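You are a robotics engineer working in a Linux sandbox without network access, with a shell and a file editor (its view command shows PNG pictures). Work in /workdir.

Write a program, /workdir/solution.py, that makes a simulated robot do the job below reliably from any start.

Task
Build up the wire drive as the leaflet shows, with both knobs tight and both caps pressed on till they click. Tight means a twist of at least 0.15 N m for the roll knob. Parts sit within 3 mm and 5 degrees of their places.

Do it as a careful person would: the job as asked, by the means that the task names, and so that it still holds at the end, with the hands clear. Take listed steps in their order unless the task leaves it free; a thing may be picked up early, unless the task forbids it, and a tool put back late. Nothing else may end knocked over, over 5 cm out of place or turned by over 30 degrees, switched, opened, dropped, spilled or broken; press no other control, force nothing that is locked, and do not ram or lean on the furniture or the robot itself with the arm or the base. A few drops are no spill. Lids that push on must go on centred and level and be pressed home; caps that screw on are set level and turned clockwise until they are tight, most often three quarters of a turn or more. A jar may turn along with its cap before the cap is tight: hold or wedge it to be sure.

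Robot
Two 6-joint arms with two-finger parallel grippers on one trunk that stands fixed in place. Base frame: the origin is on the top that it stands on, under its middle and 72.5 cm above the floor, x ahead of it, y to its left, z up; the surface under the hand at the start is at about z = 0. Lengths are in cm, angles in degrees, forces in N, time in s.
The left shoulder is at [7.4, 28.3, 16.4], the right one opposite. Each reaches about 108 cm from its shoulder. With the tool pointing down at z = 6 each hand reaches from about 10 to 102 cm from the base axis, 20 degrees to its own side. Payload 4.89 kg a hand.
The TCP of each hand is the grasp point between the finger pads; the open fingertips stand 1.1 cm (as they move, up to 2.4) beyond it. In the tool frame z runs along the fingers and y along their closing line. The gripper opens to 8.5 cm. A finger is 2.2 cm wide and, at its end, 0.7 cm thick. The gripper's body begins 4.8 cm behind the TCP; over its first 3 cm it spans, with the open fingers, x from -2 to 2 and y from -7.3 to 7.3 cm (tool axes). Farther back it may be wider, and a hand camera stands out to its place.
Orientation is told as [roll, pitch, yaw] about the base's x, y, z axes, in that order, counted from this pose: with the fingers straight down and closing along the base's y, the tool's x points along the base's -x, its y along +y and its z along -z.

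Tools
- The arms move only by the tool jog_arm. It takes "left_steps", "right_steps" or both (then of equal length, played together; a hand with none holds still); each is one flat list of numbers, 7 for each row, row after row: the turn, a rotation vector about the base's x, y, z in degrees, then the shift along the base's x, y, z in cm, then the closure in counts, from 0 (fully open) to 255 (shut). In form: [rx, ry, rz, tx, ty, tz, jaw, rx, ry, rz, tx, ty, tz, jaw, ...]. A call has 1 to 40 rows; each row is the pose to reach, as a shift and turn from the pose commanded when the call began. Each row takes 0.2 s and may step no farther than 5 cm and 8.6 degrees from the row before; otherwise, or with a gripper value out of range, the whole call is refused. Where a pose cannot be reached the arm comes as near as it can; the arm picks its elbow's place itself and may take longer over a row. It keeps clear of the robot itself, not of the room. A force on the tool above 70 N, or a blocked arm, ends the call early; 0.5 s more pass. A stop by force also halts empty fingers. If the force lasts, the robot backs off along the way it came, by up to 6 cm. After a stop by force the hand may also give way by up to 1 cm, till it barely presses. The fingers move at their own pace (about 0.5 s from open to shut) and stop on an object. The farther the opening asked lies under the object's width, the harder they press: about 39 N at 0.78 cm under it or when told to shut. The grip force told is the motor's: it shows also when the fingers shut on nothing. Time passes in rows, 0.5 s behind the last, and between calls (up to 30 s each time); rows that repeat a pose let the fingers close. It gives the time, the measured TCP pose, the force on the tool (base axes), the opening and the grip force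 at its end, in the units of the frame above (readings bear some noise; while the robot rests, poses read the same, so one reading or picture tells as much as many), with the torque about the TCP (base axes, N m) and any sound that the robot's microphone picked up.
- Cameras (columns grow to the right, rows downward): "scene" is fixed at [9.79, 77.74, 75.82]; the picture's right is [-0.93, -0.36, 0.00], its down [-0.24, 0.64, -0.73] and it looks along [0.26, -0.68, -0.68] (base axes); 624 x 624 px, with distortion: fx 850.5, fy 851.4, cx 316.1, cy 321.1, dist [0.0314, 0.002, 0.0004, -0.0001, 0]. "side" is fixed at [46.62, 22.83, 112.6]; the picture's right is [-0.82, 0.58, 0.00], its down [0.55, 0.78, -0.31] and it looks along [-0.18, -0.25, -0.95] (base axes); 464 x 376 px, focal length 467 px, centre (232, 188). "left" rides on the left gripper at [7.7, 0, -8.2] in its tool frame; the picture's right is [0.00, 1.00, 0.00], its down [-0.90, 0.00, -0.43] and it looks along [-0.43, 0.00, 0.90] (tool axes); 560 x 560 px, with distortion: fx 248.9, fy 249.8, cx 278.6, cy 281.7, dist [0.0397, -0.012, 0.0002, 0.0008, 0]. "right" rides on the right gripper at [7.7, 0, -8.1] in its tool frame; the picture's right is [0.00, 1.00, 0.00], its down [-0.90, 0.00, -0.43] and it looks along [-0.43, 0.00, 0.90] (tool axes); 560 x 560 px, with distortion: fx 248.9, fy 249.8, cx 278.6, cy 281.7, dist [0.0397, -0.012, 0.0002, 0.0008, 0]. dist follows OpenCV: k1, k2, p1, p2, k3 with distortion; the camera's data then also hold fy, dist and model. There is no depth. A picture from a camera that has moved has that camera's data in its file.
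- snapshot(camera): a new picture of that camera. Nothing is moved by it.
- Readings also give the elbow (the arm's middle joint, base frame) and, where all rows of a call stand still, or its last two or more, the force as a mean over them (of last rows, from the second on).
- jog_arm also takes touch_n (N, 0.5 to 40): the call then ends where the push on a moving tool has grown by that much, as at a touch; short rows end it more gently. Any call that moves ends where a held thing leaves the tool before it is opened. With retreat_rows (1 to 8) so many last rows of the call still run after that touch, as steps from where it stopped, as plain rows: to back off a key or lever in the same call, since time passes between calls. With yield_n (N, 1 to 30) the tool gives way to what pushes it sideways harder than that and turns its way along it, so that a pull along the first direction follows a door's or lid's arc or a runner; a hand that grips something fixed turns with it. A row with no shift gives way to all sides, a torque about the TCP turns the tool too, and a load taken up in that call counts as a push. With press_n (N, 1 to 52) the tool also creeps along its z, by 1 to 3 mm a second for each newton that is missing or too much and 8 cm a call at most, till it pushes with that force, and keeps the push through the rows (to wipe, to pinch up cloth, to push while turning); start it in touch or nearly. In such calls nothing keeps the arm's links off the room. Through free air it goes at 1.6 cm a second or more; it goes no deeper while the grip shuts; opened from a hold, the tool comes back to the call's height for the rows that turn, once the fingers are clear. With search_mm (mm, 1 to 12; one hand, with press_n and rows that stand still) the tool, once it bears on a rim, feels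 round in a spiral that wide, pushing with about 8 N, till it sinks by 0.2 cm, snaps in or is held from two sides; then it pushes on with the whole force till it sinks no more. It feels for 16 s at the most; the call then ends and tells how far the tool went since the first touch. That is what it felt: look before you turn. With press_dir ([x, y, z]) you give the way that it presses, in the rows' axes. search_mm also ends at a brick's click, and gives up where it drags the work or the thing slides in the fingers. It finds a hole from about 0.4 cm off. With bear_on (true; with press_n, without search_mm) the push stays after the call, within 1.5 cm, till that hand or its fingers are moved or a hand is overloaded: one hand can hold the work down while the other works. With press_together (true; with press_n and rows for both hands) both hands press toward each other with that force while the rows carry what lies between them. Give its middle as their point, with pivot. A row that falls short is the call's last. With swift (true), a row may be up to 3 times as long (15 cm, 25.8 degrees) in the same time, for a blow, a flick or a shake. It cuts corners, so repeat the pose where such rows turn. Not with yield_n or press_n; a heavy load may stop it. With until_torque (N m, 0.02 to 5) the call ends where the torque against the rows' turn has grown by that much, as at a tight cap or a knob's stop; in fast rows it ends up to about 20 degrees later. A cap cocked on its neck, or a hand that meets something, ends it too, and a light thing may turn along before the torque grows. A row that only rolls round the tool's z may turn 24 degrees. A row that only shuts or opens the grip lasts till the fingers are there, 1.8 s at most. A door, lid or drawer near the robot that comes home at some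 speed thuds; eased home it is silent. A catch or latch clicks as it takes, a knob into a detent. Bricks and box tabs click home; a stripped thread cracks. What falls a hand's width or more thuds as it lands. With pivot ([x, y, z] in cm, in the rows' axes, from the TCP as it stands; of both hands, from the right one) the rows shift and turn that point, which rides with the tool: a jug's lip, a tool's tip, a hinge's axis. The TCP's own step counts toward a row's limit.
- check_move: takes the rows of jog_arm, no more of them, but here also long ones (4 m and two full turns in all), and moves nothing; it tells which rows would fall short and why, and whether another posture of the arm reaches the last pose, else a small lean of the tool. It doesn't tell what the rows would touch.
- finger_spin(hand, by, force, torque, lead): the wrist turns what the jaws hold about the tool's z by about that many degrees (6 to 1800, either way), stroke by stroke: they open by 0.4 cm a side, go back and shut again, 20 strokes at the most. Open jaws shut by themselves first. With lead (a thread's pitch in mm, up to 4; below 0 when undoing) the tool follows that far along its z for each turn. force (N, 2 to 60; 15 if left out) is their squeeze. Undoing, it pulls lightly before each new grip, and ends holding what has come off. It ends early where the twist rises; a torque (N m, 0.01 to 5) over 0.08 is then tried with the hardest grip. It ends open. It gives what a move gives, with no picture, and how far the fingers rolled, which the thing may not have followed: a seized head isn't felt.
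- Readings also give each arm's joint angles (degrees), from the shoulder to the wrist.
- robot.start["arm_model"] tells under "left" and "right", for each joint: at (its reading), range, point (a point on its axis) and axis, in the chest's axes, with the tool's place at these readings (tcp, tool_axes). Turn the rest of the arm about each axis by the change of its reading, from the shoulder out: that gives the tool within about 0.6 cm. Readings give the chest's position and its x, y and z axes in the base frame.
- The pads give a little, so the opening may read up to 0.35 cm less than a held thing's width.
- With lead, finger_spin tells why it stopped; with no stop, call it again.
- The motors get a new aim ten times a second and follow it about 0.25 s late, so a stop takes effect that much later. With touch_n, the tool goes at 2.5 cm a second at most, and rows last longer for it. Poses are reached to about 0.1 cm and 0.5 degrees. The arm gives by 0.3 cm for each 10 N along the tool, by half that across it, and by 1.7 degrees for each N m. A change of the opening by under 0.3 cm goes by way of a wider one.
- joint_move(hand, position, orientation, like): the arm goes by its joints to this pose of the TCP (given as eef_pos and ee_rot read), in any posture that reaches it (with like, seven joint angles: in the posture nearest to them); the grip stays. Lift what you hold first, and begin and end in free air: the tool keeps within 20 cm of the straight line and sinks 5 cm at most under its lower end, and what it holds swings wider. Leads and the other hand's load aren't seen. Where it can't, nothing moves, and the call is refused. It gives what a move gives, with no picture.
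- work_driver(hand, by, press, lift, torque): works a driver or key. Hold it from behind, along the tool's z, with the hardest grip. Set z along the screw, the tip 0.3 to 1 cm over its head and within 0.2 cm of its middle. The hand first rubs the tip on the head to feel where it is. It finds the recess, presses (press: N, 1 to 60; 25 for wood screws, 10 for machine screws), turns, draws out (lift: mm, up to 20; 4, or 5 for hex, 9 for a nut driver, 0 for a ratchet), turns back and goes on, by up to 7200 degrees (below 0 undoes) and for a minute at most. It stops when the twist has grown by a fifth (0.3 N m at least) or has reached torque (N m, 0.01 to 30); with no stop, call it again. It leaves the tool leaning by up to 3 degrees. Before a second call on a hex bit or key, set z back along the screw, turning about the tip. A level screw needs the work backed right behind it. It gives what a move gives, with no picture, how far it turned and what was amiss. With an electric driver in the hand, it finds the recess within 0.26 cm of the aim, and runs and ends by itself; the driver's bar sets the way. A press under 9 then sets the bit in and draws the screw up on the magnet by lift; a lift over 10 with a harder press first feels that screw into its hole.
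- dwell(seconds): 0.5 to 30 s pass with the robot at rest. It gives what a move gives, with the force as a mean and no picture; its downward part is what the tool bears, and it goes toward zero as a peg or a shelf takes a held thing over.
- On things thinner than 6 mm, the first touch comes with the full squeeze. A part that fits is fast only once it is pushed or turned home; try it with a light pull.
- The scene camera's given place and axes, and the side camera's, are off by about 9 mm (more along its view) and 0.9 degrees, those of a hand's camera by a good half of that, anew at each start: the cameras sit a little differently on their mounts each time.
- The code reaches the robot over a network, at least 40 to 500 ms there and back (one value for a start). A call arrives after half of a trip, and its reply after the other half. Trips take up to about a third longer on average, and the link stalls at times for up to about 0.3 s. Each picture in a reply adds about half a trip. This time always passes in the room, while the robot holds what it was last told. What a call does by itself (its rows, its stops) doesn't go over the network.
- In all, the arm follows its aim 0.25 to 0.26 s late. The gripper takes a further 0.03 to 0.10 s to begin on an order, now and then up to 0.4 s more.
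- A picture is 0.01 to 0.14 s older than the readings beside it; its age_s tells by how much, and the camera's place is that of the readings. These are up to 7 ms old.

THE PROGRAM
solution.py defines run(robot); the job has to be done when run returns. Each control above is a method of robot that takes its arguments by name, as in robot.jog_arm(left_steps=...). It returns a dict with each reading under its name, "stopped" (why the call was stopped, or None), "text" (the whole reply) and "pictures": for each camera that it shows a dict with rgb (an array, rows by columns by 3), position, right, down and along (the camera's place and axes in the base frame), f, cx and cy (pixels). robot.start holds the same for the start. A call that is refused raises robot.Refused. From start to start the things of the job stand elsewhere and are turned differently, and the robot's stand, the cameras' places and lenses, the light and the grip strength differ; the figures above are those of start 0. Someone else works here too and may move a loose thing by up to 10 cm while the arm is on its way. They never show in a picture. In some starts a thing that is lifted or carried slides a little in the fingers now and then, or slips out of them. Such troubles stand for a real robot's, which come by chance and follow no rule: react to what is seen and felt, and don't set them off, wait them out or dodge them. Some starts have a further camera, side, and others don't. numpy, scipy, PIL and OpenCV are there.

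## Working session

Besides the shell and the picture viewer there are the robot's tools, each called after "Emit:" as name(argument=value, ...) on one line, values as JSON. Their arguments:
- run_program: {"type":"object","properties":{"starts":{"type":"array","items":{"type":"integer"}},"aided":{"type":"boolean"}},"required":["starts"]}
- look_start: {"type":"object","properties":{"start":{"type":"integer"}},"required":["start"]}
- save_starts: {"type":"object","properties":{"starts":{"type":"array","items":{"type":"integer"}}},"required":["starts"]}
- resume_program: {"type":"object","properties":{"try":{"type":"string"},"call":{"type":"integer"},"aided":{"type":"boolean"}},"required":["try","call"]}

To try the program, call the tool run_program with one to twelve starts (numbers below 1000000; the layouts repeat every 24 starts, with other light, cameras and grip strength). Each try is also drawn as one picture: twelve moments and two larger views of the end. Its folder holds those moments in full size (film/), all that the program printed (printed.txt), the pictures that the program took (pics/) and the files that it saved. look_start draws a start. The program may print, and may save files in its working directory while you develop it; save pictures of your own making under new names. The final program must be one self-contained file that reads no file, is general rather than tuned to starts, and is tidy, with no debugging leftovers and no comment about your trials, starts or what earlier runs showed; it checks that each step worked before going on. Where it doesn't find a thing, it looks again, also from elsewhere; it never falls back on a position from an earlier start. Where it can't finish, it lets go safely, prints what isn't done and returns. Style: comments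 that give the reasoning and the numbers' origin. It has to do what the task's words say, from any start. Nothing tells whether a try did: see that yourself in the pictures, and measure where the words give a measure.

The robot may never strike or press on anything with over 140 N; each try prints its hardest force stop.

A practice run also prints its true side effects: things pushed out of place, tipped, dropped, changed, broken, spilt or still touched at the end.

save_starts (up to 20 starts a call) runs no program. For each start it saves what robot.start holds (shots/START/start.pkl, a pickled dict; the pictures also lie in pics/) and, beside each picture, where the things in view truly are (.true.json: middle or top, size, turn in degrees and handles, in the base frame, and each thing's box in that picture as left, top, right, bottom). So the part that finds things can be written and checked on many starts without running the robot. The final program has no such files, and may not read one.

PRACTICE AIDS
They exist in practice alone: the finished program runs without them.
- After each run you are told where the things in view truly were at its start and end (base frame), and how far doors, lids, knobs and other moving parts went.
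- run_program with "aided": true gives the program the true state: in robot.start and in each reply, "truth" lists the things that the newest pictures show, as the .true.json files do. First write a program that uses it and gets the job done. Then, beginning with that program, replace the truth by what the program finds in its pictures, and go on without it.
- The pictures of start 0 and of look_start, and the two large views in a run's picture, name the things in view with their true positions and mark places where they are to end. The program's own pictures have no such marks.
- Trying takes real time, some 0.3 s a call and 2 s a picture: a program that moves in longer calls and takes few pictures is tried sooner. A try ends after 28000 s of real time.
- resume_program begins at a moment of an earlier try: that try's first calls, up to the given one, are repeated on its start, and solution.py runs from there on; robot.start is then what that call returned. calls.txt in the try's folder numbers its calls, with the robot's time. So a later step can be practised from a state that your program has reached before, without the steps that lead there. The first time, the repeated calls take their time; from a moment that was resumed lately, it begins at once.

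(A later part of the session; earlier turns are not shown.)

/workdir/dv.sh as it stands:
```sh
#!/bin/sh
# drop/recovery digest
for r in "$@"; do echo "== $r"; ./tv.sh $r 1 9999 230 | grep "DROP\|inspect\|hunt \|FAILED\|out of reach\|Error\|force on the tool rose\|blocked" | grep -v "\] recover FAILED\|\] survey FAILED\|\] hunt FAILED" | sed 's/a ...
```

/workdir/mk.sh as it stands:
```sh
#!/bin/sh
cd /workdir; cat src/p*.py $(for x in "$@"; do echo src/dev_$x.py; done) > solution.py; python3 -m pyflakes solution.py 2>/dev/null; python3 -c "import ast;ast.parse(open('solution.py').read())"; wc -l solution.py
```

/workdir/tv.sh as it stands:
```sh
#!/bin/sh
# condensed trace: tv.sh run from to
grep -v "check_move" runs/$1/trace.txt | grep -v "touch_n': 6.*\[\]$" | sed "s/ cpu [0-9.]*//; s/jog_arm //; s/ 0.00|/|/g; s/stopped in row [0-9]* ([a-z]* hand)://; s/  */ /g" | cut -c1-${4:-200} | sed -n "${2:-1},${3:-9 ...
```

Emit:
run_program(starts=[87,111,74,86,92,75], aided=true)

```text
start 87: the program ran to its end; ended at 2349 s after 1063 calls; force stops 0; side effects: none; picture: runs/030_start87/film.png
truly, at the start (base frame, cm): wire guide middle [32.3, 18.6, 1.2], turned 151.0 degrees; wire guide middle [14.6, -19.4, 1.2], turned -110.0 degrees; wire guide middle [8.9, 5.3, 1.2], turned 45.0 degrees; roll spacer middle [36.5, 15.6, 0.4], turned -178.0 degrees; drive roll middle [13.5, 15.8, 0.6], turned -1.0 degrees; pressure arm middle [26.0, 31.6, 1.5], turned -120.0 degrees; pressure roll middle [34.8, 34.7, 0.6], turned 152.0 degrees; roll spacer middle [40.7, -5.4, 0.4], turned 71.0 degrees; drive roll middle [22.6, 18.8, 0.6], turned -176.0 degrees; pressure arm middle [32.6, -31.0, 1.5], turned -81.0 degrees; pressure roll middle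 [47.8, -11.6, 0.6], turned 41.0 degrees; drive guard middle [51.6, -28.9, 1.4], turned -164.0 degrees; roll knob middle [19.8, 12.1, 0.8], turned 173.0 degrees; axle cap middle [42.3, 15.1, 0.7], turned -36.0 degrees; roll knob middle [16.8, 3.5, 0.8], turned -127.0 degrees; axle cap middle [20.4, -26.5, 0.7], turned -147.0 degrees
truly, at the end (base frame, cm): wire guide middle [30.0, 0.0, 7.2], turned 89.0 degrees; wire guide middle [30.0, 8.0, 7.2], turned -91.0 degrees; wire guide middle [30.0, -8.0, 7.2], turned 90.0 degrees; roll spacer middle [27.9, -3.7, 6.4], turned 164.0 degrees; drive roll middle [28.0, 3.7, 7.4], turned -1.0 degrees; pressure arm middle [33.2, 5.6, 7.5], turned 50.0 degrees; pressure roll middle [31.6, -3.7, 7.4], turned 109.0 degrees; roll spacer middle [28.0, 3.7, 6.4], turned 130.0 degrees; drive roll middle [28.0, -3.7, 7.4], turned -178.0 degrees; pressure arm middle [33.2, -5.6, 7.5], turned -50.0 degrees; pressure roll middle [31.6, 3.7, 7.4], turned 25.0 degrees; drive guard middle [30.6, 0.0, 12.0], turned -90.0 degrees; roll knob middle [28.0, 3.7, 8.8], turned 151.0 degrees; axle cap middle [31.6, -3.7, 8.7], turned -59.0 degrees; roll knob middle [28.0, -3.7, 8.8], turned -137.0 degrees; axle cap middle [31.6, 3.7, 8.7], turned -117.0 degrees
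Trouble: the right arm did not get through: stopped in row 4 (right hand): the held thing left the tool; the commanded pose is now the measured one.
Trouble: the right arm did not get through: stopped in row 4 (right hand): the held thing left the tool; the commanded pose is now the measured one.
Trouble: test drop.
Trouble: test drop.
Trouble: test drop.
Trouble: test drop.
The wire drive is built up.
seated 16 t 2348.4 calls 1063

start 111: the program ran to its end; ended at 2654 s after 1593 calls; force stops 0; side effects: feed nut1 on the floor; picture: runs/030_start111/film.png
truly, at the start (base frame, cm): wire guide middle [32.3, 18.6, 1.2], turned 151.0 degrees; wire guide middle [14.6, -19.4, 1.2], turned -110.0 degrees; wire guide middle [8.9, 5.3, 1.2], turned 45.0 degrees; roll spacer middle [36.5, 15.6, 0.4], turned -178.0 degrees; drive roll middle [13.5, 15.8, 0.6], turned -1.0 degrees; pressure arm middle [26.0, 31.6, 1.5], turned -120.0 degrees; pressure roll middle [34.8, 34.7, 0.6], turned 152.0 degrees; roll spacer middle [40.7, -5.4, 0.4], turned 71.0 degrees; drive roll middle [22.6, 18.8, 0.6], turned -176.0 degrees; pressure arm middle [32.6, -31.0, 1.5], turned -81.0 degrees; pressure roll middle [47.8, -11.6, 0.6], turned 41.0 degrees; drive guard middle [51.6, -28.9, 1.4], turned -164.0 degrees; roll knob middle [19.8, 12.1, 0.8], turned 173.0 degrees; axle cap middle [42.3, 15.1, 0.7], turned -36.0 degrees; roll knob middle [16.8, 3.5, 0.8], turned -127.0 degrees; axle cap middle [20.4, -26.5, 0.7], turned -147.0 degrees
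truly, at the end (base frame, cm): wire guide middle [30.0, 0.0, 7.2], turned 90.0 degrees; wire guide middle [30.0, 8.0, 7.2], turned -90.0 degrees; wire guide middle [30.0, -8.0, 7.2], turned 90.0 degrees; roll spacer middle [28.0, -3.7, 6.4], turned 159.0 degrees; drive roll middle [27.9, 3.7, 7.4], turned -1.0 degrees; pressure arm middle [33.2, -5.6, 7.5], turned -50.0 degrees; pressure roll middle [31.6, -3.7, 7.4], turned -179.0 degrees; roll spacer middle [28.0, 3.7, 6.4], turned 115.0 degrees; drive roll middle [28.0, -3.7, 7.4], turned 179.0 degrees; pressure arm middle [33.2, 5.6, 7.5], turned 50.0 degrees; pressure roll middle [31.6, 3.7, 7.4], turned 76.0 degrees; drive guard middle [51.6, -28.9, 1.4], turned -164.0 degrees; roll knob middle [28.0, -3.7, 8.8], turned 161.0 degrees; axle cap middle [42.3, 15.1, 0.7], turned -36.0 degrees; roll knob middle [-128.9, 20.8, -71.3], turned -157.0 degrees; axle cap middle [20.4, -26.5, 0.7], turned -147.0 degrees
Trouble: test drop.
Trouble: test drop.
Trouble: no pressure arm is to be seen within reach.
Trouble: no pressure arm is to be seen within reach.
Trouble: no pressure arm is to be seen within reach.
Trouble: no pressure arm is to be seen within reach.
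Trouble: the right arm did not get through: stopped in row 14 (right hand): the held thing left the tool; the commanded pose is now the measured one.
Trouble: test drop.
Trouble: the right arm did not get through: stopped in row 4 (right hand): the held thing left the tool; the commanded pose is now the measured one.
Trouble: the left arm did not get through: stopped in row 10 (left hand): the held thing left the tool; the commanded pose is now the measured one.
Trouble: test drop.
Trouble: test drop.
Trouble: no roll knob is to be seen within reach.
Trouble: no roll knob is to be seen within reach.
Trouble: no roll knob is to be seen within reach.
Trouble: no roll knob is to be seen within reach.
Trouble: no roll knob is to be seen within reach.
Trouble: no roll knob is to be seen within reach.
Trouble: no roll knob is to be seen within reach.
Trouble: no roll knob is to be seen within reach.
Trouble: no roll knob is to be seen within reach.
Trouble: no roll knob is to be seen within reach.
Not done, still to be put in: roll knob, axle cap, axle cap, drive guard
seated 12 t 2653.8 calls 1593

start 74: the program ran to its end; ended at 2554 s after 1144 calls; force stops 0; side effects: none; picture: runs/030_start74/film.png
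truly, at the start (base frame, cm): wire guide middle [16.1, -25.2, 1.2], turned -51.0 degrees; wire guide middle [46.1, -1.4, 1.2], turned 109.0 degrees; wire guide middle [34.1, -30.7, 1.2], turned -82.0 degrees; roll spacer middle [6.8, 16.8, 0.4], turned 115.0 degrees; drive roll middle [12.8, 2.2, 0.6], turned -146.0 degrees; pressure arm middle [25.3, 13.7, 1.5], turned -173.0 degrees; pressure roll middle [40.9, 25.9, 0.6], turned -114.0 degrees; roll spacer middle [27.0, 22.7, 0.4], turned -160.0 degrees; drive roll middle [14.3, -11.0, 0.6], turned 86.0 degrees; pressure arm middle [27.4, -27.4, 1.5], turned -113.0 degrees; pressure roll middle [22.0, -17.1, 0.6], turned -165.0 degrees; drive guard middle [53.8, -23.1, 1.4], turned -175.0 degrees; roll knob middle [35.9, 11.5, 0.8], turned -51.0 degrees; axle cap middle [18.5, 19.6, 0.7], turned -29.0 degrees; roll knob middle [61.0, -33.6, 0.8], turned 123.0 degrees; axle cap middle [21.9, -10.8, 0.7], turned 85.0 degrees
truly, at the end (base frame, cm): wire guide middle [35.0, -13.0, 7.2], turned -90.0 degrees; wire guide middle [35.0, 3.0, 7.2], turned -91.0 degrees; wire guide middle [35.0, -5.0, 7.2], turned -90.0 degrees; drive roll middle [33.0, -1.3, 7.4], turned 180.0 degrees; pressure arm middle [38.2, -10.6, 7.5], turned -50.0 degrees; pressure roll middle [36.6, -8.7, 7.4], turned -128.0 degrees; roll spacer middle [33.0, -8.7, 6.4], turned -174.0 degrees; drive roll middle [33.0, -8.7, 7.4], turned 89.0 degrees; pressure arm middle [38.2, 0.6, 7.5], turned 50.0 degrees; pressure roll middle [36.6, -1.4, 7.4], turned -163.0 degrees; drive guard middle [35.6, -5.0, 12.0], turned -90.0 degrees; roll knob middle [33.0, -8.7, 8.8], turned 8.0 degrees; axle cap middle [36.5, -1.3, 8.7], turned -29.0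 degrees; roll knob middle [33.0, -1.3, 8.8], turned 144.0 degrees; axle cap middle [36.6, -8.7, 8.7], turned 70.0 degrees
Trouble: the right arm did not get through: stopped in row 10 (right hand): the held thing left the tool; the commanded pose is now the measured one.
Trouble: the wire guide does not go home.
Trouble: the left arm did not get through: stopped in row 8 (left hand): the held thing left the tool; the commanded pose is now the measured one.
Trouble: test drop.
Trouble: test drop.
Trouble: the right arm did not get through: stopped in row 8 (right hand): the held thing left the tool; the commanded pose is now the measured one.
Trouble: test drop.
The wire drive is built up.
seated 16 t 2553.5 calls 1144

start 86: the program ran to its end; ended at 1738 s after 766 calls; force stops 0; side effects: none; picture: runs/030_start86/film.png
truly, at the start (base frame, cm): wire guide middle [8.7, -27.1, 1.2], turned -34.0 degrees; wire guide middle [22.7, 14.9, 1.2], turned -120.0 degrees; wire guide middle [46.1, -15.2, 1.2], turned 177.0 degrees; roll spacer middle [18.8, 17.6, 0.4], turned 91.0 degrees; drive roll middle [3.7, 8.8, 0.6], turned -160.0 degrees; pressure arm middle [38.1, 9.2, 1.5], turned 129.0 degrees; pressure roll middle [30.0, 15.2, 0.6], turned 139.0 degrees; roll spacer middle [10.5, 2.9, 0.4], turned 156.0 degrees; drive roll middle [52.2, -18.7, 0.6], turned -94.0 degrees; pressure arm middle [21.8, -41.3, 1.5], turned 157.0 degrees; pressure roll middle [10.3, -7.2, 0.6], turned 157.0 degrees; drive guard middle [42.4, -36.9, 1.4], turned 0.0 degrees; roll knob middle [30.5, 32.0, 0.8], turned -144.0 degrees; axle cap middle [17.7, 3.1, 0.7], turned -102.0 degrees; roll knob middle [4.6, -21.6, 0.8], turned 72.0 degrees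; axle cap middle [41.7, -0.5, 0.7], turned -95.0 degrees
truly, at the end (base frame, cm): wire guide middle [30.0, -5.0, 7.2], turned -91.0 degrees; roll spacer middle [28.0, -8.8, 6.4], turned 60.0 degrees; drive roll middle [28.0, -1.3, 7.4], turned 180.0 degrees; pressure arm middle [33.1, 0.6, 7.5], turned 49.0 degrees; pressure roll middle [31.5, -1.2, 7.4], turned 123.0 degrees; roll spacer middle [28.0, -1.4, 6.4], turned -176.0 degrees; drive roll middle [28.0, -8.7, 7.4], turned -89.0 degrees; pressure arm middle [33.2, -10.6, 7.5], turned -51.0 degrees; pressure roll middle [31.7, -8.7, 7.4], turned 51.0 degrees; drive guard middle [30.7, -5.0, 12.0], turned -90.0 degrees; roll knob middle [28.0, -8.7, 8.8], turned -169.0 degrees; roll knob middle [28.0, -1.3, 8.8], turned 26.0 degrees
Trouble: test drop.
Trouble: test drop.
Trouble: test drop.
Trouble: test drop.
The wire drive is built up.
seated 16 t 1738.0 calls 766

start 92: the program ran to its end; ended at 1740 s after 895 calls; force stops 0; side effects: none; picture: runs/030_start92/film.png
truly, at the start (base frame, cm): wire guide middle [21.6, -10.8, 1.2], turned -119.0 degrees; wire guide middle [36.6, 1.7, 1.2], turned -61.0 degrees; wire guide middle [27.2, -2.7, 1.2], turned 150.0 degrees; roll spacer middle [29.7, 3.8, 0.4], turned 59.0 degrees; drive roll middle [13.8, -9.5, 0.6], turned -38.0 degrees; pressure arm middle [14.8, 1.3, 1.5], turned -152.0 degrees; pressure roll middle [35.2, 12.8, 0.6], turned -99.0 degrees; roll spacer middle [21.2, -29.5, 0.4], turned 1.0 degrees; drive roll middle [52.3, -20.7, 0.6], turned 140.0 degrees; pressure arm middle [37.8, -39.9, 1.5], turned -174.0 degrees; pressure roll middle [18.8, -37.6, 0.6], turned -132.0 degrees; drive guard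 middle [57.9, -47.0, 1.4], turned -92.0 degrees; roll knob middle [35.8, -3.3, 0.8], turned 25.0 degrees; axle cap middle [25.9, 10.9, 0.7], turned -162.0 degrees; roll knob middle [45.9, -42.6, 0.8], turned -1.0 degrees; axle cap middle [24.1, -25.6, 0.7], turned 106.0 degrees
truly, at the end (base frame, cm): wire guide middle [35.0, -20.0, 7.2], turned -89.0 degrees; wire guide middle [35.0, -12.0, 7.2], turned -90.0 degrees; wire guide middle [35.0, -28.0, 7.2], turned 90.0 degrees; roll spacer middle [32.9, -23.7, 6.4], turned 32.0 degrees; drive roll middle [33.0, -23.7, 7.4], turned -91.0 degrees; pressure arm middle [38.2, -14.3, 7.5], turned 50.0 degrees; pressure roll middle [36.6, -23.7, 7.4], turned -116.0 degrees; roll spacer middle [33.0, -16.3, 6.4], turned 61.0 degrees; drive roll middle [33.0, -16.3, 7.4], turned 90.0 degrees; pressure arm middle [38.2, -25.6, 7.5], turned -50.0 degrees; pressure roll middle [36.6, -16.3, 7.4], turned -73.0 degrees; drive guard middle [35.6, -20.0, 12.0], turned -90.0 degrees; roll knob middle [33.0, -16.3, 8.8], turned -1.0 degrees; axle cap middle [36.6, -23.7, 8.7], turned -159.0 degrees; roll knob middle [33.0, -23.7, 8.8], turned -52.0 degrees; axle cap middle [36.6, -16.2, 8.7], turned 121.0 degrees
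Trouble: test drop.
Trouble: test drop.
Trouble: test drop.
Trouble: test drop.
Trouble: test drop.
Trouble: a drive guard is not where it was.
The wire drive is built up.
seated 16 t 1739.9 calls 895

start 75: the program ran to its end; ended at 1661 s after 816 calls; force stops 0; side effects: none; picture: runs/030_start75/film.png
truly, at the start (base frame, cm): wire guide middle [18.4, 6.6, 1.2], turned 150.0 degrees; wire guide middle [39.5, -1.4, 1.2], turned 161.0 degrees; wire guide middle [30.7, -34.6, 1.2], turned 56.0 degrees; roll spacer middle [22.1, -1.6, 0.4], turned 19.0 degrees; drive roll middle [34.5, 12.1, 0.6], turned 150.0 degrees; pressure arm middle [18.2, -10.5, 1.5], turned 165.0 degrees; pressure roll middle [44.2, 7.0, 0.6], turned -175.0 degrees; roll spacer middle [29.4, -41.0, 0.4], turned -110.0 degrees; drive roll middle [20.9, -31.2, 0.6], turned -23.0 degrees; pressure arm middle [13.5, -20.6, 1.5], turned -18.0 degrees; pressure roll middle [55.6, -19.9, 0.6], turned -32.0 degrees; drive guard middle [55.9, -35.8, 1.4], turned 170.0 degrees; roll knob middle [29.6, 21.2, 0.8], turned 37.0 degrees; axle cap middle [30.7, -0.9, 0.7], turned 97.0 degrees; roll knob middle [35.5, -53.0, 0.8], turned -109.0 degrees; axle cap middle [23.5, -20.0, 0.7], turned 23.0 degrees
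truly, at the end (base frame, cm): wire guide middle [35.0, -15.0, 7.2], turned 90.0 degrees; wire guide middle [35.0, -7.0, 7.2], turned 90.0 degrees; wire guide middle [35.0, -23.0, 7.2], turned 90.0 degrees; roll spacer middle [33.0, -18.7, 6.4], turned -11.0 degrees; drive roll middle [33.0, -18.7, 7.4], turned -178.0 degrees; pressure arm middle [38.2, -20.6, 7.5], turned -52.0 degrees; pressure roll middle [36.7, -18.7, 7.4], turned 176.0 degrees; roll spacer middle [33.0, -11.3, 6.4], turned -2.0 degrees; drive roll middle [32.9, -11.3, 7.4], turned -2.0 degrees; pressure arm middle [38.2, -9.4, 7.5], turned 50.0 degrees; pressure roll middle [36.6, -11.3, 7.4], turned -63.0 degrees; drive guard middle [35.6, -15.0, 12.0], turned -90.0 degrees; roll knob middle [33.0, -18.7, 8.8], turned -18.0 degrees; axle cap middle [36.6, -11.3, 8.7], turned 62.0 degrees; roll knob middle [33.0, -11.3, 8.8], turned -121.0 degrees; axle cap middle [36.6, -18.6, 8.7], turned 22.0 degrees
Trouble: test drop.
Trouble: test drop.
Trouble: no roll knob is to be seen within reach.
Trouble: test drop.
The wire drive is built up.
seated 16 t 1661.4 calls 816
```

```bash
cd /workdir; for r in 87 111; do grep -A4 "\] drag \|drag FAILED" runs/030_start$r/trace.txt | sed 's/ 0.00|/|/g; s/  */ /g' | cut -c1-170 | head -12; done; N=45 ./dv.sh 030_start111; grep -c "\] drag" runs/030_*/trace.txt
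```

```text
[383 719] drag (40.75 -5.33 3.21|-0.0 0.0)[42.3 -7.9 1. ] cpu 0.1
[387 727] plan_direct right roll spacer (42.25 -7.93|60.8 0.0) w2.6 tool(42.25 -7.93 2.55|15.8 0.0) room 1.19 yaw 75 cpu 0.9
[392 738] jog_arm {'touch_n': 6} [42.22, -7.9, 2.45] [-0.3, 1.2, 1.0] 4.03 []
[394 742] jog_arm {'touch_n': 20} [42.18, -7.9, 6.31] [0.0, -0.7, 0.4] 2.58 []
[394 742] pick True (42.23 -7.85|60.8 0.0) gap 2.58 cpu 0.2
== 030_start111
[115 180] === DROP 2 guide way (31.69 -0.88 16.59|-7.7 0.2)
[172 261] hunt guide mid[32.3 -8.9 7.2] tilt 1 sup 0.78 T(([-0.1, 0. , -0. ]), 0)
[202 324] inspect [ 30. -20. 1.] guide mid[ 30. -20. 1.2] tilt 0 sup 0.85 T(([ 0., -0., -0.]), 0)
[281 469] === DROP 5 parm way (34.30 -28.21 16.45|-73.7 0.5)
[338 548] hunt parm mid[0. 0. 1.5] tilt 0 sup 0.00 T(([ 31.4, -25.1, 1.6]), 103)
[420 682] hunt parm mid[0. 0. 1.5] tilt 0 sup 0.00 T(([33.2, -5.6, 6. ]), 0)
[469 754] hunt parm mid[0. 0. 1.5] tilt 0 sup 0.00 T(([33.2, -5.6, 6. ]), 0)
[518 829] hunt parm mid[0. 0. 1.5] tilt 0 sup 0.00 T(([33.2, -5.6, 6. ]), 0)
[587 946] inspect [ 31.6 -26. 0.6] parm mid[ 31.4 -25.1 3.2] tilt 103 sup 0.83 T(([ 0. , -0. , -0.1]), 103)
[587 946] hunt parm mid[ 31.4 -25.1 3.2] tilt 103 sup 0.83 T(([ 0. , -0. , -0.1]), 103)
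[602 988] set_down FAILED the right arm did not get through: the held thing left the tool; the commanded pose is now the measured one
[674 1098] === DROP 6 parm way (41.23 -34.11 16.54|-92.2 0.1)
[739 1194] pick FAILED the right arm did not get through: the held thing left the tool; the commanded pose is now the measured one
[857 1390] insert FAILED the left arm did not get through: the held thing left the tool; the commanded pose is now the measured one
[944 1522] === DROP 10 proll plate (31.57 -8.11 16.48|58.8 0.1)
[1001 1603] hunt proll mid[33.1 -9.5 6.6] tilt 2 sup 0.81 T(([-0., 0., -0.]), 180)
[1031 1688] inspect [ 32. -19.9 1. ] proll mid[ 32. -20. 0.6] tilt 0 sup 0.85 T(([ 0., -0., -0.]), 180)
[1062 1746] === DROP 11 roll knob way (26.01 -2.67 16.59|-47.7 0.3)
[1117 1822] hunt roll knob mid[30.1 -8. 8. ] tilt 90 sup 0.29 T(([-10.3, 20.1, -7.2]), 0)
[1187 2067] hunt roll knob mid[29.8 -7.9 7.8] tilt 5 sup 0.26 T(([-1.8, 4.2, 1. ]), 0)
[1236 2137] hunt roll knob mid[0. 0. 0.8] tilt 0 sup 0.00 T(([28. , -3.7, 8. ]), 0)
[1285 2206] hunt roll knob mid[0. 0. 0.8] tilt 0 sup 0.00 T(([28. , -3.7, 8. ]), 0)
[1337 2280] hunt roll knob mid[30.1 -7.9 8.1] tilt 93 sup 0.22 T(([-2.1, 4.2, 0.7]), 0)
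[1389 2355] hunt roll knob mid[30.1 -8. 8. ] tilt 89 sup 0.25 T(([-2.1, 4.3, 0.8]), 0)
[1438 2425] hunt roll knob mid[0. 0. 0.8] tilt 0 sup 0.00 T(([28. , -3.7, 8. ]), 0)
[1487 2494] hunt roll knob mid[0. 0. 0.8] tilt 0 sup 0.00 T(([28. , -3.7, 8. ]), 0)
[1539 2568] hunt roll knob mid[30. -8. 7.8] tilt 82 sup 0.29 T(([-2. , 4.3, 1. ]), 0)
[1591 2644] hunt roll knob mid[30. -7.9 7.7] tilt 97 sup 0.17 T(([-2. , 4.2, 1.1]), 0)
Not done, still to be put in: roll knob, axle cap, axle cap, drive guard
seated 12 t 2653.8 calls 1593
runs/030_start111/trace.txt:0
runs/030_start74/trace.txt:0
runs/030_start75/trace.txt:0
runs/030_start86/trace.txt:0
runs/030_start87/trace.txt:1
runs/030_start92/trace.txt:0
```

```bash
cd /workdir && grep -h "plan_fetch.*room 0\.[0-3]" runs/030_*/trace.txt | sed 's/ 0.00|/|/g; s/  */ /g' | cut -c1-150; grep -A5 "plan_fetch.*spacer (40" runs/030_start111/trace.txt | cut -c1-170; grep -h "pick FAILED" runs/030_*/trace.txt | cut -c1-140; grep -B6 -A3 "does not go home" runs/030_start74/trace.txt | cut -c1-200 | head -24
```

```text
[175 275] plan_fetch right wire guide (32.25 -8.91|165.7 0.0) w2.0 tool(32.25 -8.91 8.74|-14.3 0.0) room 0.37 cpu 0.5
[239 398] plan_fetch right roll spacer (40.73 -5.35|107.3 0.0) w2.6 tool(41.33 -5.66 2.75|-27.7 35.0) room 0.37 cpu 0.9
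[184 333] plan_fetch left wire guide (46.09 -1.44|-70.9 0.0) w1.2 tool(46.22 -0.76 3.27|-70.9 12.0) room 0.34 cpu 6.0
[789 1557] plan_fetch right drive roll (32.72 7.20|-25.6 0.0) w3.9 tool(32.63 7.59 9.46|154.4 23.2) room 0.17 cpu 8.1
[239 398] plan_fetch right roll spacer (40.73 -5.35 0.00|107.3 0.0) w2.6 tool(41.33 -5.66 2.75|-27.7 35.0) room 0.37 cpu 0.9
[244 408]     jog_arm {'touch_n': 6} [41.37, -5.7, 2.73] [-1.0, -1.0, 1.1] 3.39 []
[246 411]     jog_arm {'touch_n': 20} [41.25, -5.65, 6.46] [0.8, 0.1, 0.0] 2.54 []
[246 411] pick True (40.73 -5.36 0.00|107.3 0.0) gap 2.54 cpu 0.3
[250 420]     jog_arm {'touch_n': 5} [30.53, -20.39, 2.72] [-0.1, 0.0, 0.7] 2.54 ['stopped in row 14 (right hand): touch']
[252 422] set_down [ 29.9 -20.    1. ] cpu 0.6
[739 1194] pick FAILED the right arm did not get through: stopped in row 4 (right hand): the held thing left the tool; the commanded pose is
[96 164] pick FAILED the right arm did not get through: stopped in row 4 (right hand): the held thing left the tool; the commanded pose is n
[232 420] pick FAILED the right arm did not get through: stopped in row 4 (right hand): the held thing left the tool; the commanded pose is 
[781 1512] pick FAILED a drive guard is not where it was
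[214 393]     jog_arm {'touch_n': 10} [34.9, 2.99, 9.62] [0.3, 0.5, -0.2] 2.01 ['stopped in row 6 (left hand): touch']
[215 398]     jog_arm {'press_n': 12, 'search_mm': 3} [34.83, 3.1, 9.63] [1.1, -1.5, 1.7] 2.01 ['the left tool went since the first touch: [-0.07, 0.11, 0.02]', 'stopped in row 3 (left hand): it sank 
[216 400]     jog_arm {'touch_n': 15} [34.85, 3.17, 10.22] [0.3, -0.7, -1.5] 2.01 []
[218 404]     jog_arm {'touch_n': 10} [34.88, 3.04, 9.62] [-0.6, -0.5, 1.2] 2.01 ['stopped in row 9 (left hand): touch']
[219 410]     jog_arm {'press_n': 12, 'search_mm': 3} [34.79, 2.91, 9.66] [0.5, 2.5, -0.3] 2.01 ['the left tool went since the first touch: [-0.1, -0.13, 0.03]', 'stopped in row 3 (left hand): it sank
[220 411]     jog_arm {'touch_n': 15} [34.74, 2.92, 10.16] [0.4, 0.6, -0.8] 2.01 []
[221 412] insert FAILED the wire guide does not go home
[223 416]     jog_arm {'touch_n': 15} [34.89, 2.92, 13.81] [0.3, 0.0, -0.4] 2.01 []
[227 425]     jog_arm {'touch_n': 5} [38.02, 35.89, 3.63] [0.3, 0.4, -0.5] 2.01 ['stopped in row 13 (left hand): touch']
[229 428] set_down [38.1 36.   1. ] cpu 0.5
```

```bash
cd /workdir && sed -n 1,150p src/p4_find.py
```

```text
# ---------------------------------------------------------------------------- finding things

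def hues(rgb):
    """Greenness and warmth as log ratios, which shadows leave nearly unchanged."""
    red, green, blue = np.log(cv2.GaussianBlur(rgb, (0, 0), 0.6) + 6).transpose(2, 0, 1)
    return green - (red + blue) / 2, red - blue


def bench_hue(views):
    """The bench's hue in one camera: the commonest greenish one in its overview pictures."""
    greenness, warmth = np.concatenate([np.array(hues(view.rgb[:view.size * 3 // 5])).reshape(2, -1) for view in views], 1)
    keep = (greenness > 0.08) & (abs(warmth) < 0.5)
    for _ in range(3):
        hue = np.median(greenness[keep]), np.median(warmth[keep])
        keep = (abs(greenness - hue[0]) < 0.05) & (abs(warmth - hue[1]) < 0.1)
    return hue


COLOURS = ['grey', 'yellow', 'red', 'blue']


def colour_layers(view):
    """For each pixel, how surely it is grey, yellow, red or blue; the bench is none of them.

    Counted from the bench's hue, grey things (steel, black, paper) lie 0.1 to 0.17 lower in
    greenness and red ones 0.4 lower; yellow and blue ones lie over 0.6 away in warmth.
    """
    greenness, warmth = hues(view.rgb)
    greenness, warmth = greenness - view.arm.bench_hue[0], warmth - view.arm.bench_hue[1]

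    def over(value, limit, softness):
        return np.clip((value - limit) / softness + 0.5, 0, 1)

    warm, blue = over(warmth, 0.3, 0.2), over(-warmth, 0.3, 0.2)
    red = warm * over(-greenness, 0.22, 0.1)
    grey = over(-greenness, 0.065, 0.04)
    # A black part's sides take on the bench's hue, but are under half as bright as it.
    bench, light = (1 - grey) * (1 - warm - blue), cv2.GaussianBlur(view.rgb[..., 1], (0, 0), 0.6)
    around = cv2.blur(bench * light, (61, 61)) / (cv2.blur(bench, (61, 61)) + 1e-3)
    grey = np.maximum(grey, over(-light / (around + 1), -0.5, 0.15)) * (1 - warm - blue)
    return np.dstack([grey, warm - red, red, blue]).astype(np.float32)


class TopView:
    """A grid over the bench, onto which pictures are laid as if they showed one level."""

    def __init__(self, low, high, cell):
        self.cell = cell
        self.points = np.stack(np.meshgrid(*[np.arange(a, b, cell) for a, b in zip(low, high)], indexing='ij'), -1)

    def colours(self, view, z):
        """The colour layers at this level, and where the view shows it at all."""
        pixels = view.project(np.dstack([self.points, np.full(self.points.shape[:2], z)]))
        shown = sample(1 - view.layer(finger_mask) - view.hidden, pixels) > 0.99
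        return sample(view.layer(colour_layers), pixels), shown

    def section(self, views, z):
        """Where something may stand at this level: no view sees the bench through there.

        Things that only hide a spot from one side drop out. Also returns the mean colours.
        """
        filled, total, count = 1.0, 0.0, 0
        for view in views:
            colours, shown = self.colours(view, z)
            filled = np.minimum(filled, np.where(shown, colours.sum(2), 1))
            total, count = total + colours * shown[..., None], count + shown
        return filled, total / np.maximum(count, 1)[..., None]

    def best_match(self, image, pattern, size, yaws):
        """The place and yaw at which a pattern, a function of (x, y), agrees best with the image."""
        reach = int(size / self.cell)
        offsets = np.stack(np.meshgrid(*[np.arange(-reach, reach + 1) * self.cell] * 2, indexing='ij'), -1)
        best = (-np.inf,)
        for yaw in yaws:
            kernel = pattern(*(offsets @ turn('z', yaw)[:2, :2]).transpose(2, 0, 1)).astype(np.float32)
            score = cv2.filter2D(image.astype(np.float32), -1, kernel, borderType=cv2.BORDER_CONSTANT)
            cell = np.unravel_index(score.argmax(), score.shape)
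            best = max(best, (score[cell] / kernel.clip(0).sum(), *self.points[cell], yaw))
        return best


def slab(half, border):
    """A pattern that asks for a filled rectangle with nothing round it."""
    def pattern(x, y):
        distance = outside(abs(x) - half[0], abs(y) - half[1])
        return np.where(distance < 0, 1.0, np.where(distance < border, -1.0, 0.0))
    return pattern


# What the arms can reach of the bench, with the wall behind it.
WORKSPACE = (-8, -66), (80, 66)


def calibrate(pose, views):
    """Fits the fixture's pose and the cameras' mounts together. Returns the pose and its support."""
    arms = list({view.arm.name: view.arm for view in views}.values())
    spread = (1, 1, 0, 0, 0, 3)
    pose, _ = fit(FIXTURE[:1], pose, views, spread, (16, 10, 6, 4, 3), colours=['grey'], calibrate=arms)
    return fit(FIXTURE, pose, views, spread, (3, 2, 1.5, 1.5), calibrate=arms)


def find_fixture(views):
    """The fixture is the grey slab of the plate's size that stands free at the plate's height."""
    top = TopView(*WORKSPACE, 0.4)
    filled, colours = top.section(views, PLATE_TOP)
    score, x, y, yaw = top.best_match(filled * colours[..., 0], slab(FIXTURE[0].half, 3), 17, range(-90, 90, 3))
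    if score < 0.4:
        return None
    # The plate looks the same half a turn round; its posts and pins do not.
    arms = list({view.arm.name: view.arm for view in views}.values())
    pose, _ = fit(FIXTURE[:1], upright(x, y, 0, yaw), views, (1, 1, 0, 0, 0, 3), (9, 6, 4, 3), colours=['grey'], calibrate=arms)
    fits = [fit(FIXTURE, pose @ upright(0, 0, 0, half_turn), views, (0.3, 0.3, 0, 0, 0, 1), (2, 2)) for half_turn in (0, 180)]
    return max(fits, key=lambda result: result[1])[0]


# The wall, and the strip before it on which the bench's blue uprights stand.
WALL = [Prism(10, 0, (10, 150), 0, 150, 'none'), Prism(0, 0, (4.5, 150), 0, 0.5, 'none')]
# The leaflet is a sheet of 42 x 31 that leans back; x runs up the sheet.
LEAFLET = [Prism(15.5, 0, (15.5, 21.0), -20, 0, 'none')]
LEAFLET_LEAN = frame(np.zeros(3), turn('y', -62.3))


def find_surroundings(views):
    """The wall and the leaflet, as (shape, pose) pairs."""
    top = TopView(*WORKSPACE, 0.5)
    filled, _ = top.section(views, 0.2)
    bench = top.points[cv2.erode((filled < 0.3).astype(np.uint8), np.ones((3, 3))) > 0]
    # The wall is the line that the most bench touches, with no bench behind it.
    lines = []
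    for yaw in np.arange(-30, 30.1, 0.5):
        depth = bench @ turn('z', yaw)[:2, 0]
        limit = np.percentile(depth, 99.9)
        lines.append((np.sum(depth > limit - 2), limit + 0.5, yaw))
    _, limit, yaw = max(lines)
    wall = upright(0, 0, 0, yaw) @ frame([limit, 0, 0])
    found = [(WALL, wall)]

    def front_edge(x, y):
        distance = outside(-x, abs(y) - LEAFLET[0].half[1])
        return np.where(distance < 0, 1.0, -1.0) * (abs(distance) < 2) * (x < 12)

    filled *= apply(inverse(wall), np.dstack([top.points, filled * 0]))[..., 0] < -0.5
    score, x, y, yaw = top.best_match(filled, front_edge, 27, np.arange(-60, 60.1, 1.5))
    if score > 0.5:
        sheet, spread = [replace(LEAFLET[0], foot=-0.1, shows='all')], (1.5, 1.5, 0, 0, 0, 3)
        pose, _ = fit(sheet, upright(x, y, 0, yaw) @ LEAFLET_LEAN, views, spread, (14, 10, 6, 4), colours=['grey'])
        found.append((LEAFLET, fit(sheet, pose, views, spread, (3, 2))[0]))
    return found
```

```bash
cd /workdir && grep -h "search_mm" runs/0[123]*/trace.txt | sed 's/.*search_mm.: 3}//' | cut -c1-330 | tail -22; grep -h -B12 "search_mm" runs/030_start74/trace.txt | grep "look\|check_hold" | head -4
```

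```text
 [32.97, -8.67, 9.5] [0.2, -0.5, 1.3] 3.97 ['the left tool went since the first touch: [-0.17, 0.1, -1.14]', 'stopped in row 3 (left hand): it sank and bears again, or is held from two sides; the commanded pose is now the measured one']
 [36.66, -8.77, 10.89] [-0.8, 1.2, 1.8] 1.79 ['the left tool went since the first touch: [-0.02, 0.03, -0.86]', 'heard: snap', 'stopped in row 3 (left hand): it sank and bears again, or is held from two sides; the commanded pose is now the measured one']
 [32.98, -8.72, 8.4] [1.6, -0.8, 0.8] 2.56 ['the left tool went since the first touch: [-0.04, 0.15, 0.02]', 'stopped in row 3 (left hand): it sank and bears again, or is held from two sides; the commanded pose is now the measured one']
 [36.41, -8.81, 10.71] [-0.2, -0.2, 1.5] 1.8 ['the right tool went since the first touch: [-0.03, 0.02, -0.06]', 'heard: snap', 'stopped in row 3 (right hand): it sank and bears again, or is held from two sides; the commanded pose is now the measured one']
 [27.97, 3.71, 9.32] [-0.2, -0.3, -1.0] 4.01 ['the left tool went since the first touch: [-0.21, 0.11, -1.14]', 'stopped in row 3 (left hand): it sank and bears again, or is held from two sides; the commanded pose is now the measured one']
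 [28.06, 3.73, 9.21] [-0.1, 0.6, 0.8] 3.96 ['the left tool went since the first touch: [-0.09, 0.03, -1.08]', 'stopped in row 3 (left hand): it sank and bears again, or is held from two sides; the commanded pose is now the measured one']
 [34.78, 3.13, 9.64] [1.6, -1.3, 0.8] 2.01 ['the left tool went since the first touch: [-0.09, 0.14, 0.03]', 'stopped in row 3 (left hand): it sank and bears again, or is held from two sides; the commanded pose is now the measured one']
 [34.83, 3.1, 9.63] [1.1, -1.5, 1.7] 2.01 ['the left tool went since the first touch: [-0.07, 0.11, 0.02]', 'stopped in row 3 (left hand): it sank and bears again, or is held from two sides; the commanded pose is now the measured one']
 [34.79, 2.91, 9.66] [0.5, 2.5, -0.3] 2.01 ['the left tool went since the first touch: [-0.1, -0.13, 0.03]', 'stopped in row 3 (left hand): it sank and bears again, or is held from two sides; the commanded pose is now the measured one']
 [32.93, -1.22, 9.35] [-0.3, -1.1, 0.3] 4.0 ['the left tool went since the first touch: [0.02, 0.09, 0.01]', 'stopped in row 3 (left hand): it sank and bears again, or is held from two sides; the commanded pose is now the measured one']
 [36.54, -8.59, 9.37] [0.3, -1.4, 0.6] 2.94 ['the left tool went since the first touch: [-0.19, 0.11, 0.01]', 'stopped in row 3 (left hand): it sank and bears again, or is held from two sides; the commanded pose is now the measured one']
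 [36.54, -1.23, 9.45] [-0.9, -0.6, 0.2] 3.02 ['the right tool went since the first touch: [-0.26, -0.02, -2.2]', 'stopped in row 3 (right hand): it sank and bears again, or is held from two sides; the commanded pose is now the measured one']
 [39.15, -8.24, 8.67] [-0.4, -0.6, 0.8] 1.8 ['the right tool went since the first touch: [-0.01, -0.03, -1.52]', 'stopped in row 3 (right hand): it sank and bears again, or is held from two sides; the commanded pose is now the measured one']
 [32.98, -18.73, 9.38] [-0.2, -0.1, 1.2] 4.01 ['the left tool went since the first touch: [-0.23, 0.02, -1.13]', 'stopped in row 3 (left hand): it sank and bears again, or is held from two sides; the commanded pose is now the measured one']
 [33.03, -11.32, 9.27] [-0.9, -0.5, 1.9] 3.99 ['the right tool went since the first touch: [-0.05, 0.13, -1.16]', 'stopped in row 3 (right hand): it sank and bears again, or is held from two sides; the commanded pose is now the measured one']
 [32.9, -18.71, 11.63] [-1.0, 0.7, 5.1] 2.33 ['the left tool went since the first touch: [-0.13, 0.04, -0.55]']
 [33.03, -11.27, 11.61] [1.3, 0.2, 0.1] 2.33 ['the right tool went since the first touch: [-0.02, -0.25, -0.44]', 'stopped in row 3 (right hand): it sank and bears again, or is held from two sides; the commanded pose is now the measured one']
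 [27.96, -1.36, 8.57] [0.5, 0.7, 1.1] 2.57 ['the left tool went since the first touch: [-0.04, 0.01, -1.85]', 'stopped in row 3 (left hand): it sank and bears again, or is held from two sides; the commanded pose is now the measured one']
 [31.33, -1.17, 9.41] [-0.9, 0.7, 0.6] 2.94 ['the left tool went since the first touch: [-0.26, 0.15, -2.2]', 'stopped in row 3 (left hand): it sank and bears again, or is held from two sides; the commanded pose is now the measured one']
 [27.99, -1.28, 11.65] [-0.9, 0.5, 1.1] 2.4 ['the right tool went since the first touch: [-0.12, 0.0, -0.45]', 'stopped in row 3 (right hand): it sank and bears again, or is held from two sides; the commanded pose is now the measured one']
 [31.41, -1.22, 10.74] [0.3, -0.5, 0.5] 1.75 ['the left tool went since the first touch: [-0.18, 0.12, -0.93]', 'heard: snap', 'stopped in row 3 (left hand): it sank and bears again, or is held from two sides; the commanded pose is now the measured one']
 [32.9, -23.63, 8.59] [-0.2, 0.8, 1.2] 2.52 ['the left tool went since the first touch: [-0.09, 0.07, -1.85]', 'head pan, tilt: [-20.8, 57.8]', 'stopped in row 3 (left hand): it sank and bears again, or is held from two sides; the commanded pose is now the measured one']
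[209 379]     look 45 held err(tool) [-0.07 -0.02  0.27] yaw -0 tilt 1
[209 379]      check_hold sup 0.69 diff 0.06 0.7
[646 1310]     look 126 held err(tool) [0.   0.02 0.01] yaw -1 tilt 0
[646 1310]      check_hold sup 0.74 diff 0.04 1.6
```

```bash
cd /workdir && ./mk.sh && cp solution.py cand_031.py && grep -n -i "trial\b\|start [0-9]\|debug\|pickle\|open(\|truth\|earlier run" solution.py; sed -n '/def plan_fetch/,/def pick/p' solution.py
```

```text
1768 solution.py
799:                   key=lambda trial: hole_contrast(kind, trial, views))
    def plan_fetch(self, parts, attitudes, room):
        """The best grasp of any of these parts that leaves the hand this much room."""
        options = [(rescue_merit(grasp) if part.fallen else grasp.merit, grasp.arm, [grasp.tool], grasp) for part in parts
                   for grasp in grasps(self.arms, part, self.obstacles(part), part.kind.grips, attitudes) if grasp.room > room]
        return self.first_in_reach(option for option in options if option[0] is not None)

    def plan_drag(self, parts):
        """The part, the arm, the tool's pose on the part's top, and the shift that takes the part most clear."""
        options = []
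        for part in parts:
            obstacles, points = self.obstacles(part), part.surface
            top = points[points[:, 2] > points[:, 2].max() - 0.1].mean(0)
            shift = max((frame(turn('z', way) @ [3, 0, 0]) for way in range(0, 360, 15)), key=lambda shift: sum(
                gap_between(apply(pose, points), obstacles) for pose in between(np.eye(4), shift, 0.5)))
            for arm, yaw, lean in product(self.arms, range(0, 360, 15), (0, 20, 45)):
                tool = tool_pose(*top, yaw, lean) @ frame([1.1 * bool(lean), 0, -tip_length(0)])
                if part.lowest < 1 and suits(arm, tool):
                    room = min(min(hand_room(pose, 0, obstacles), wrist_room(arm, pose, obstacles))
                               for pose in between(tool, shift @ tool, 1) + [tool])
                    if room > 0.4:
                        options.append((min(room, 1.5) - 0.02 * lean, arm, [tool, shift @ tool], (part, arm, tool, shift)))
        return self.first_in_reach(options)

    def fetch(self, kind, parts):
        """Brings one of these parts, standing or fallen, to a better place. Returns that spot, if it got so far."""
        standing = all(part in self.loose for part in parts)
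        targets = parts if standing else [target for part in parts for target in stand_ins(part)]
        # A standing part is better dragged than taken with under 0.3 of room; a fallen one might roll away.
        grasp = self.plan_fetch(targets, LEANING, 0.35) or self.plan_fetch(targets, LEANING + CANTED, 0.3 * standing)
        drag = None if grasp else self.plan_drag(parts)
        if drag:
            return self.drag(*drag)
        grasp = grasp or self.plan_fetch(targets, LEANING + CANTED, 0)
        if grasp is None:
            raise Failed(f'no {kind.name} is to be seen within reach')
        return self.set_down() if self.pick(grasp) else None

    def drag(self, part, arm, tool, shift):
        """Draws a part out of its corner under the shut fingertips, whose pads grip it better than the bench does."""
        self.spoiled.append((arm, tool))        # should it stay where it is, another way is tried next
        self.use(arm)
        arm.set_opening(0)
        self.travel(arm, lifted(tool, HOVER))
        found = arm.follow([lifted(tool, -0.6)], stride=0.3, settle=1, touch_n=4) and arm.measured[2, 3] < tool[2, 3] + 0.4
        if found:
            arm.follow([shift @ arm.aim], stride=0.3, press_n=6, press_dir=[0, 0, -1])
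        arm.move([lifted(arm.aim, HOVER)], stride=1.5)
        if not found:
            self.loose = [other for other in self.loose if other is not part]
            raise Failed(f'the fingertips did not come down on the {part.kind.name}')
        part.pose = shift @ part.pose
        return np.r_[part.surface[:, :2].mean(0), 1.0]

    def pick(self, grasp):
```

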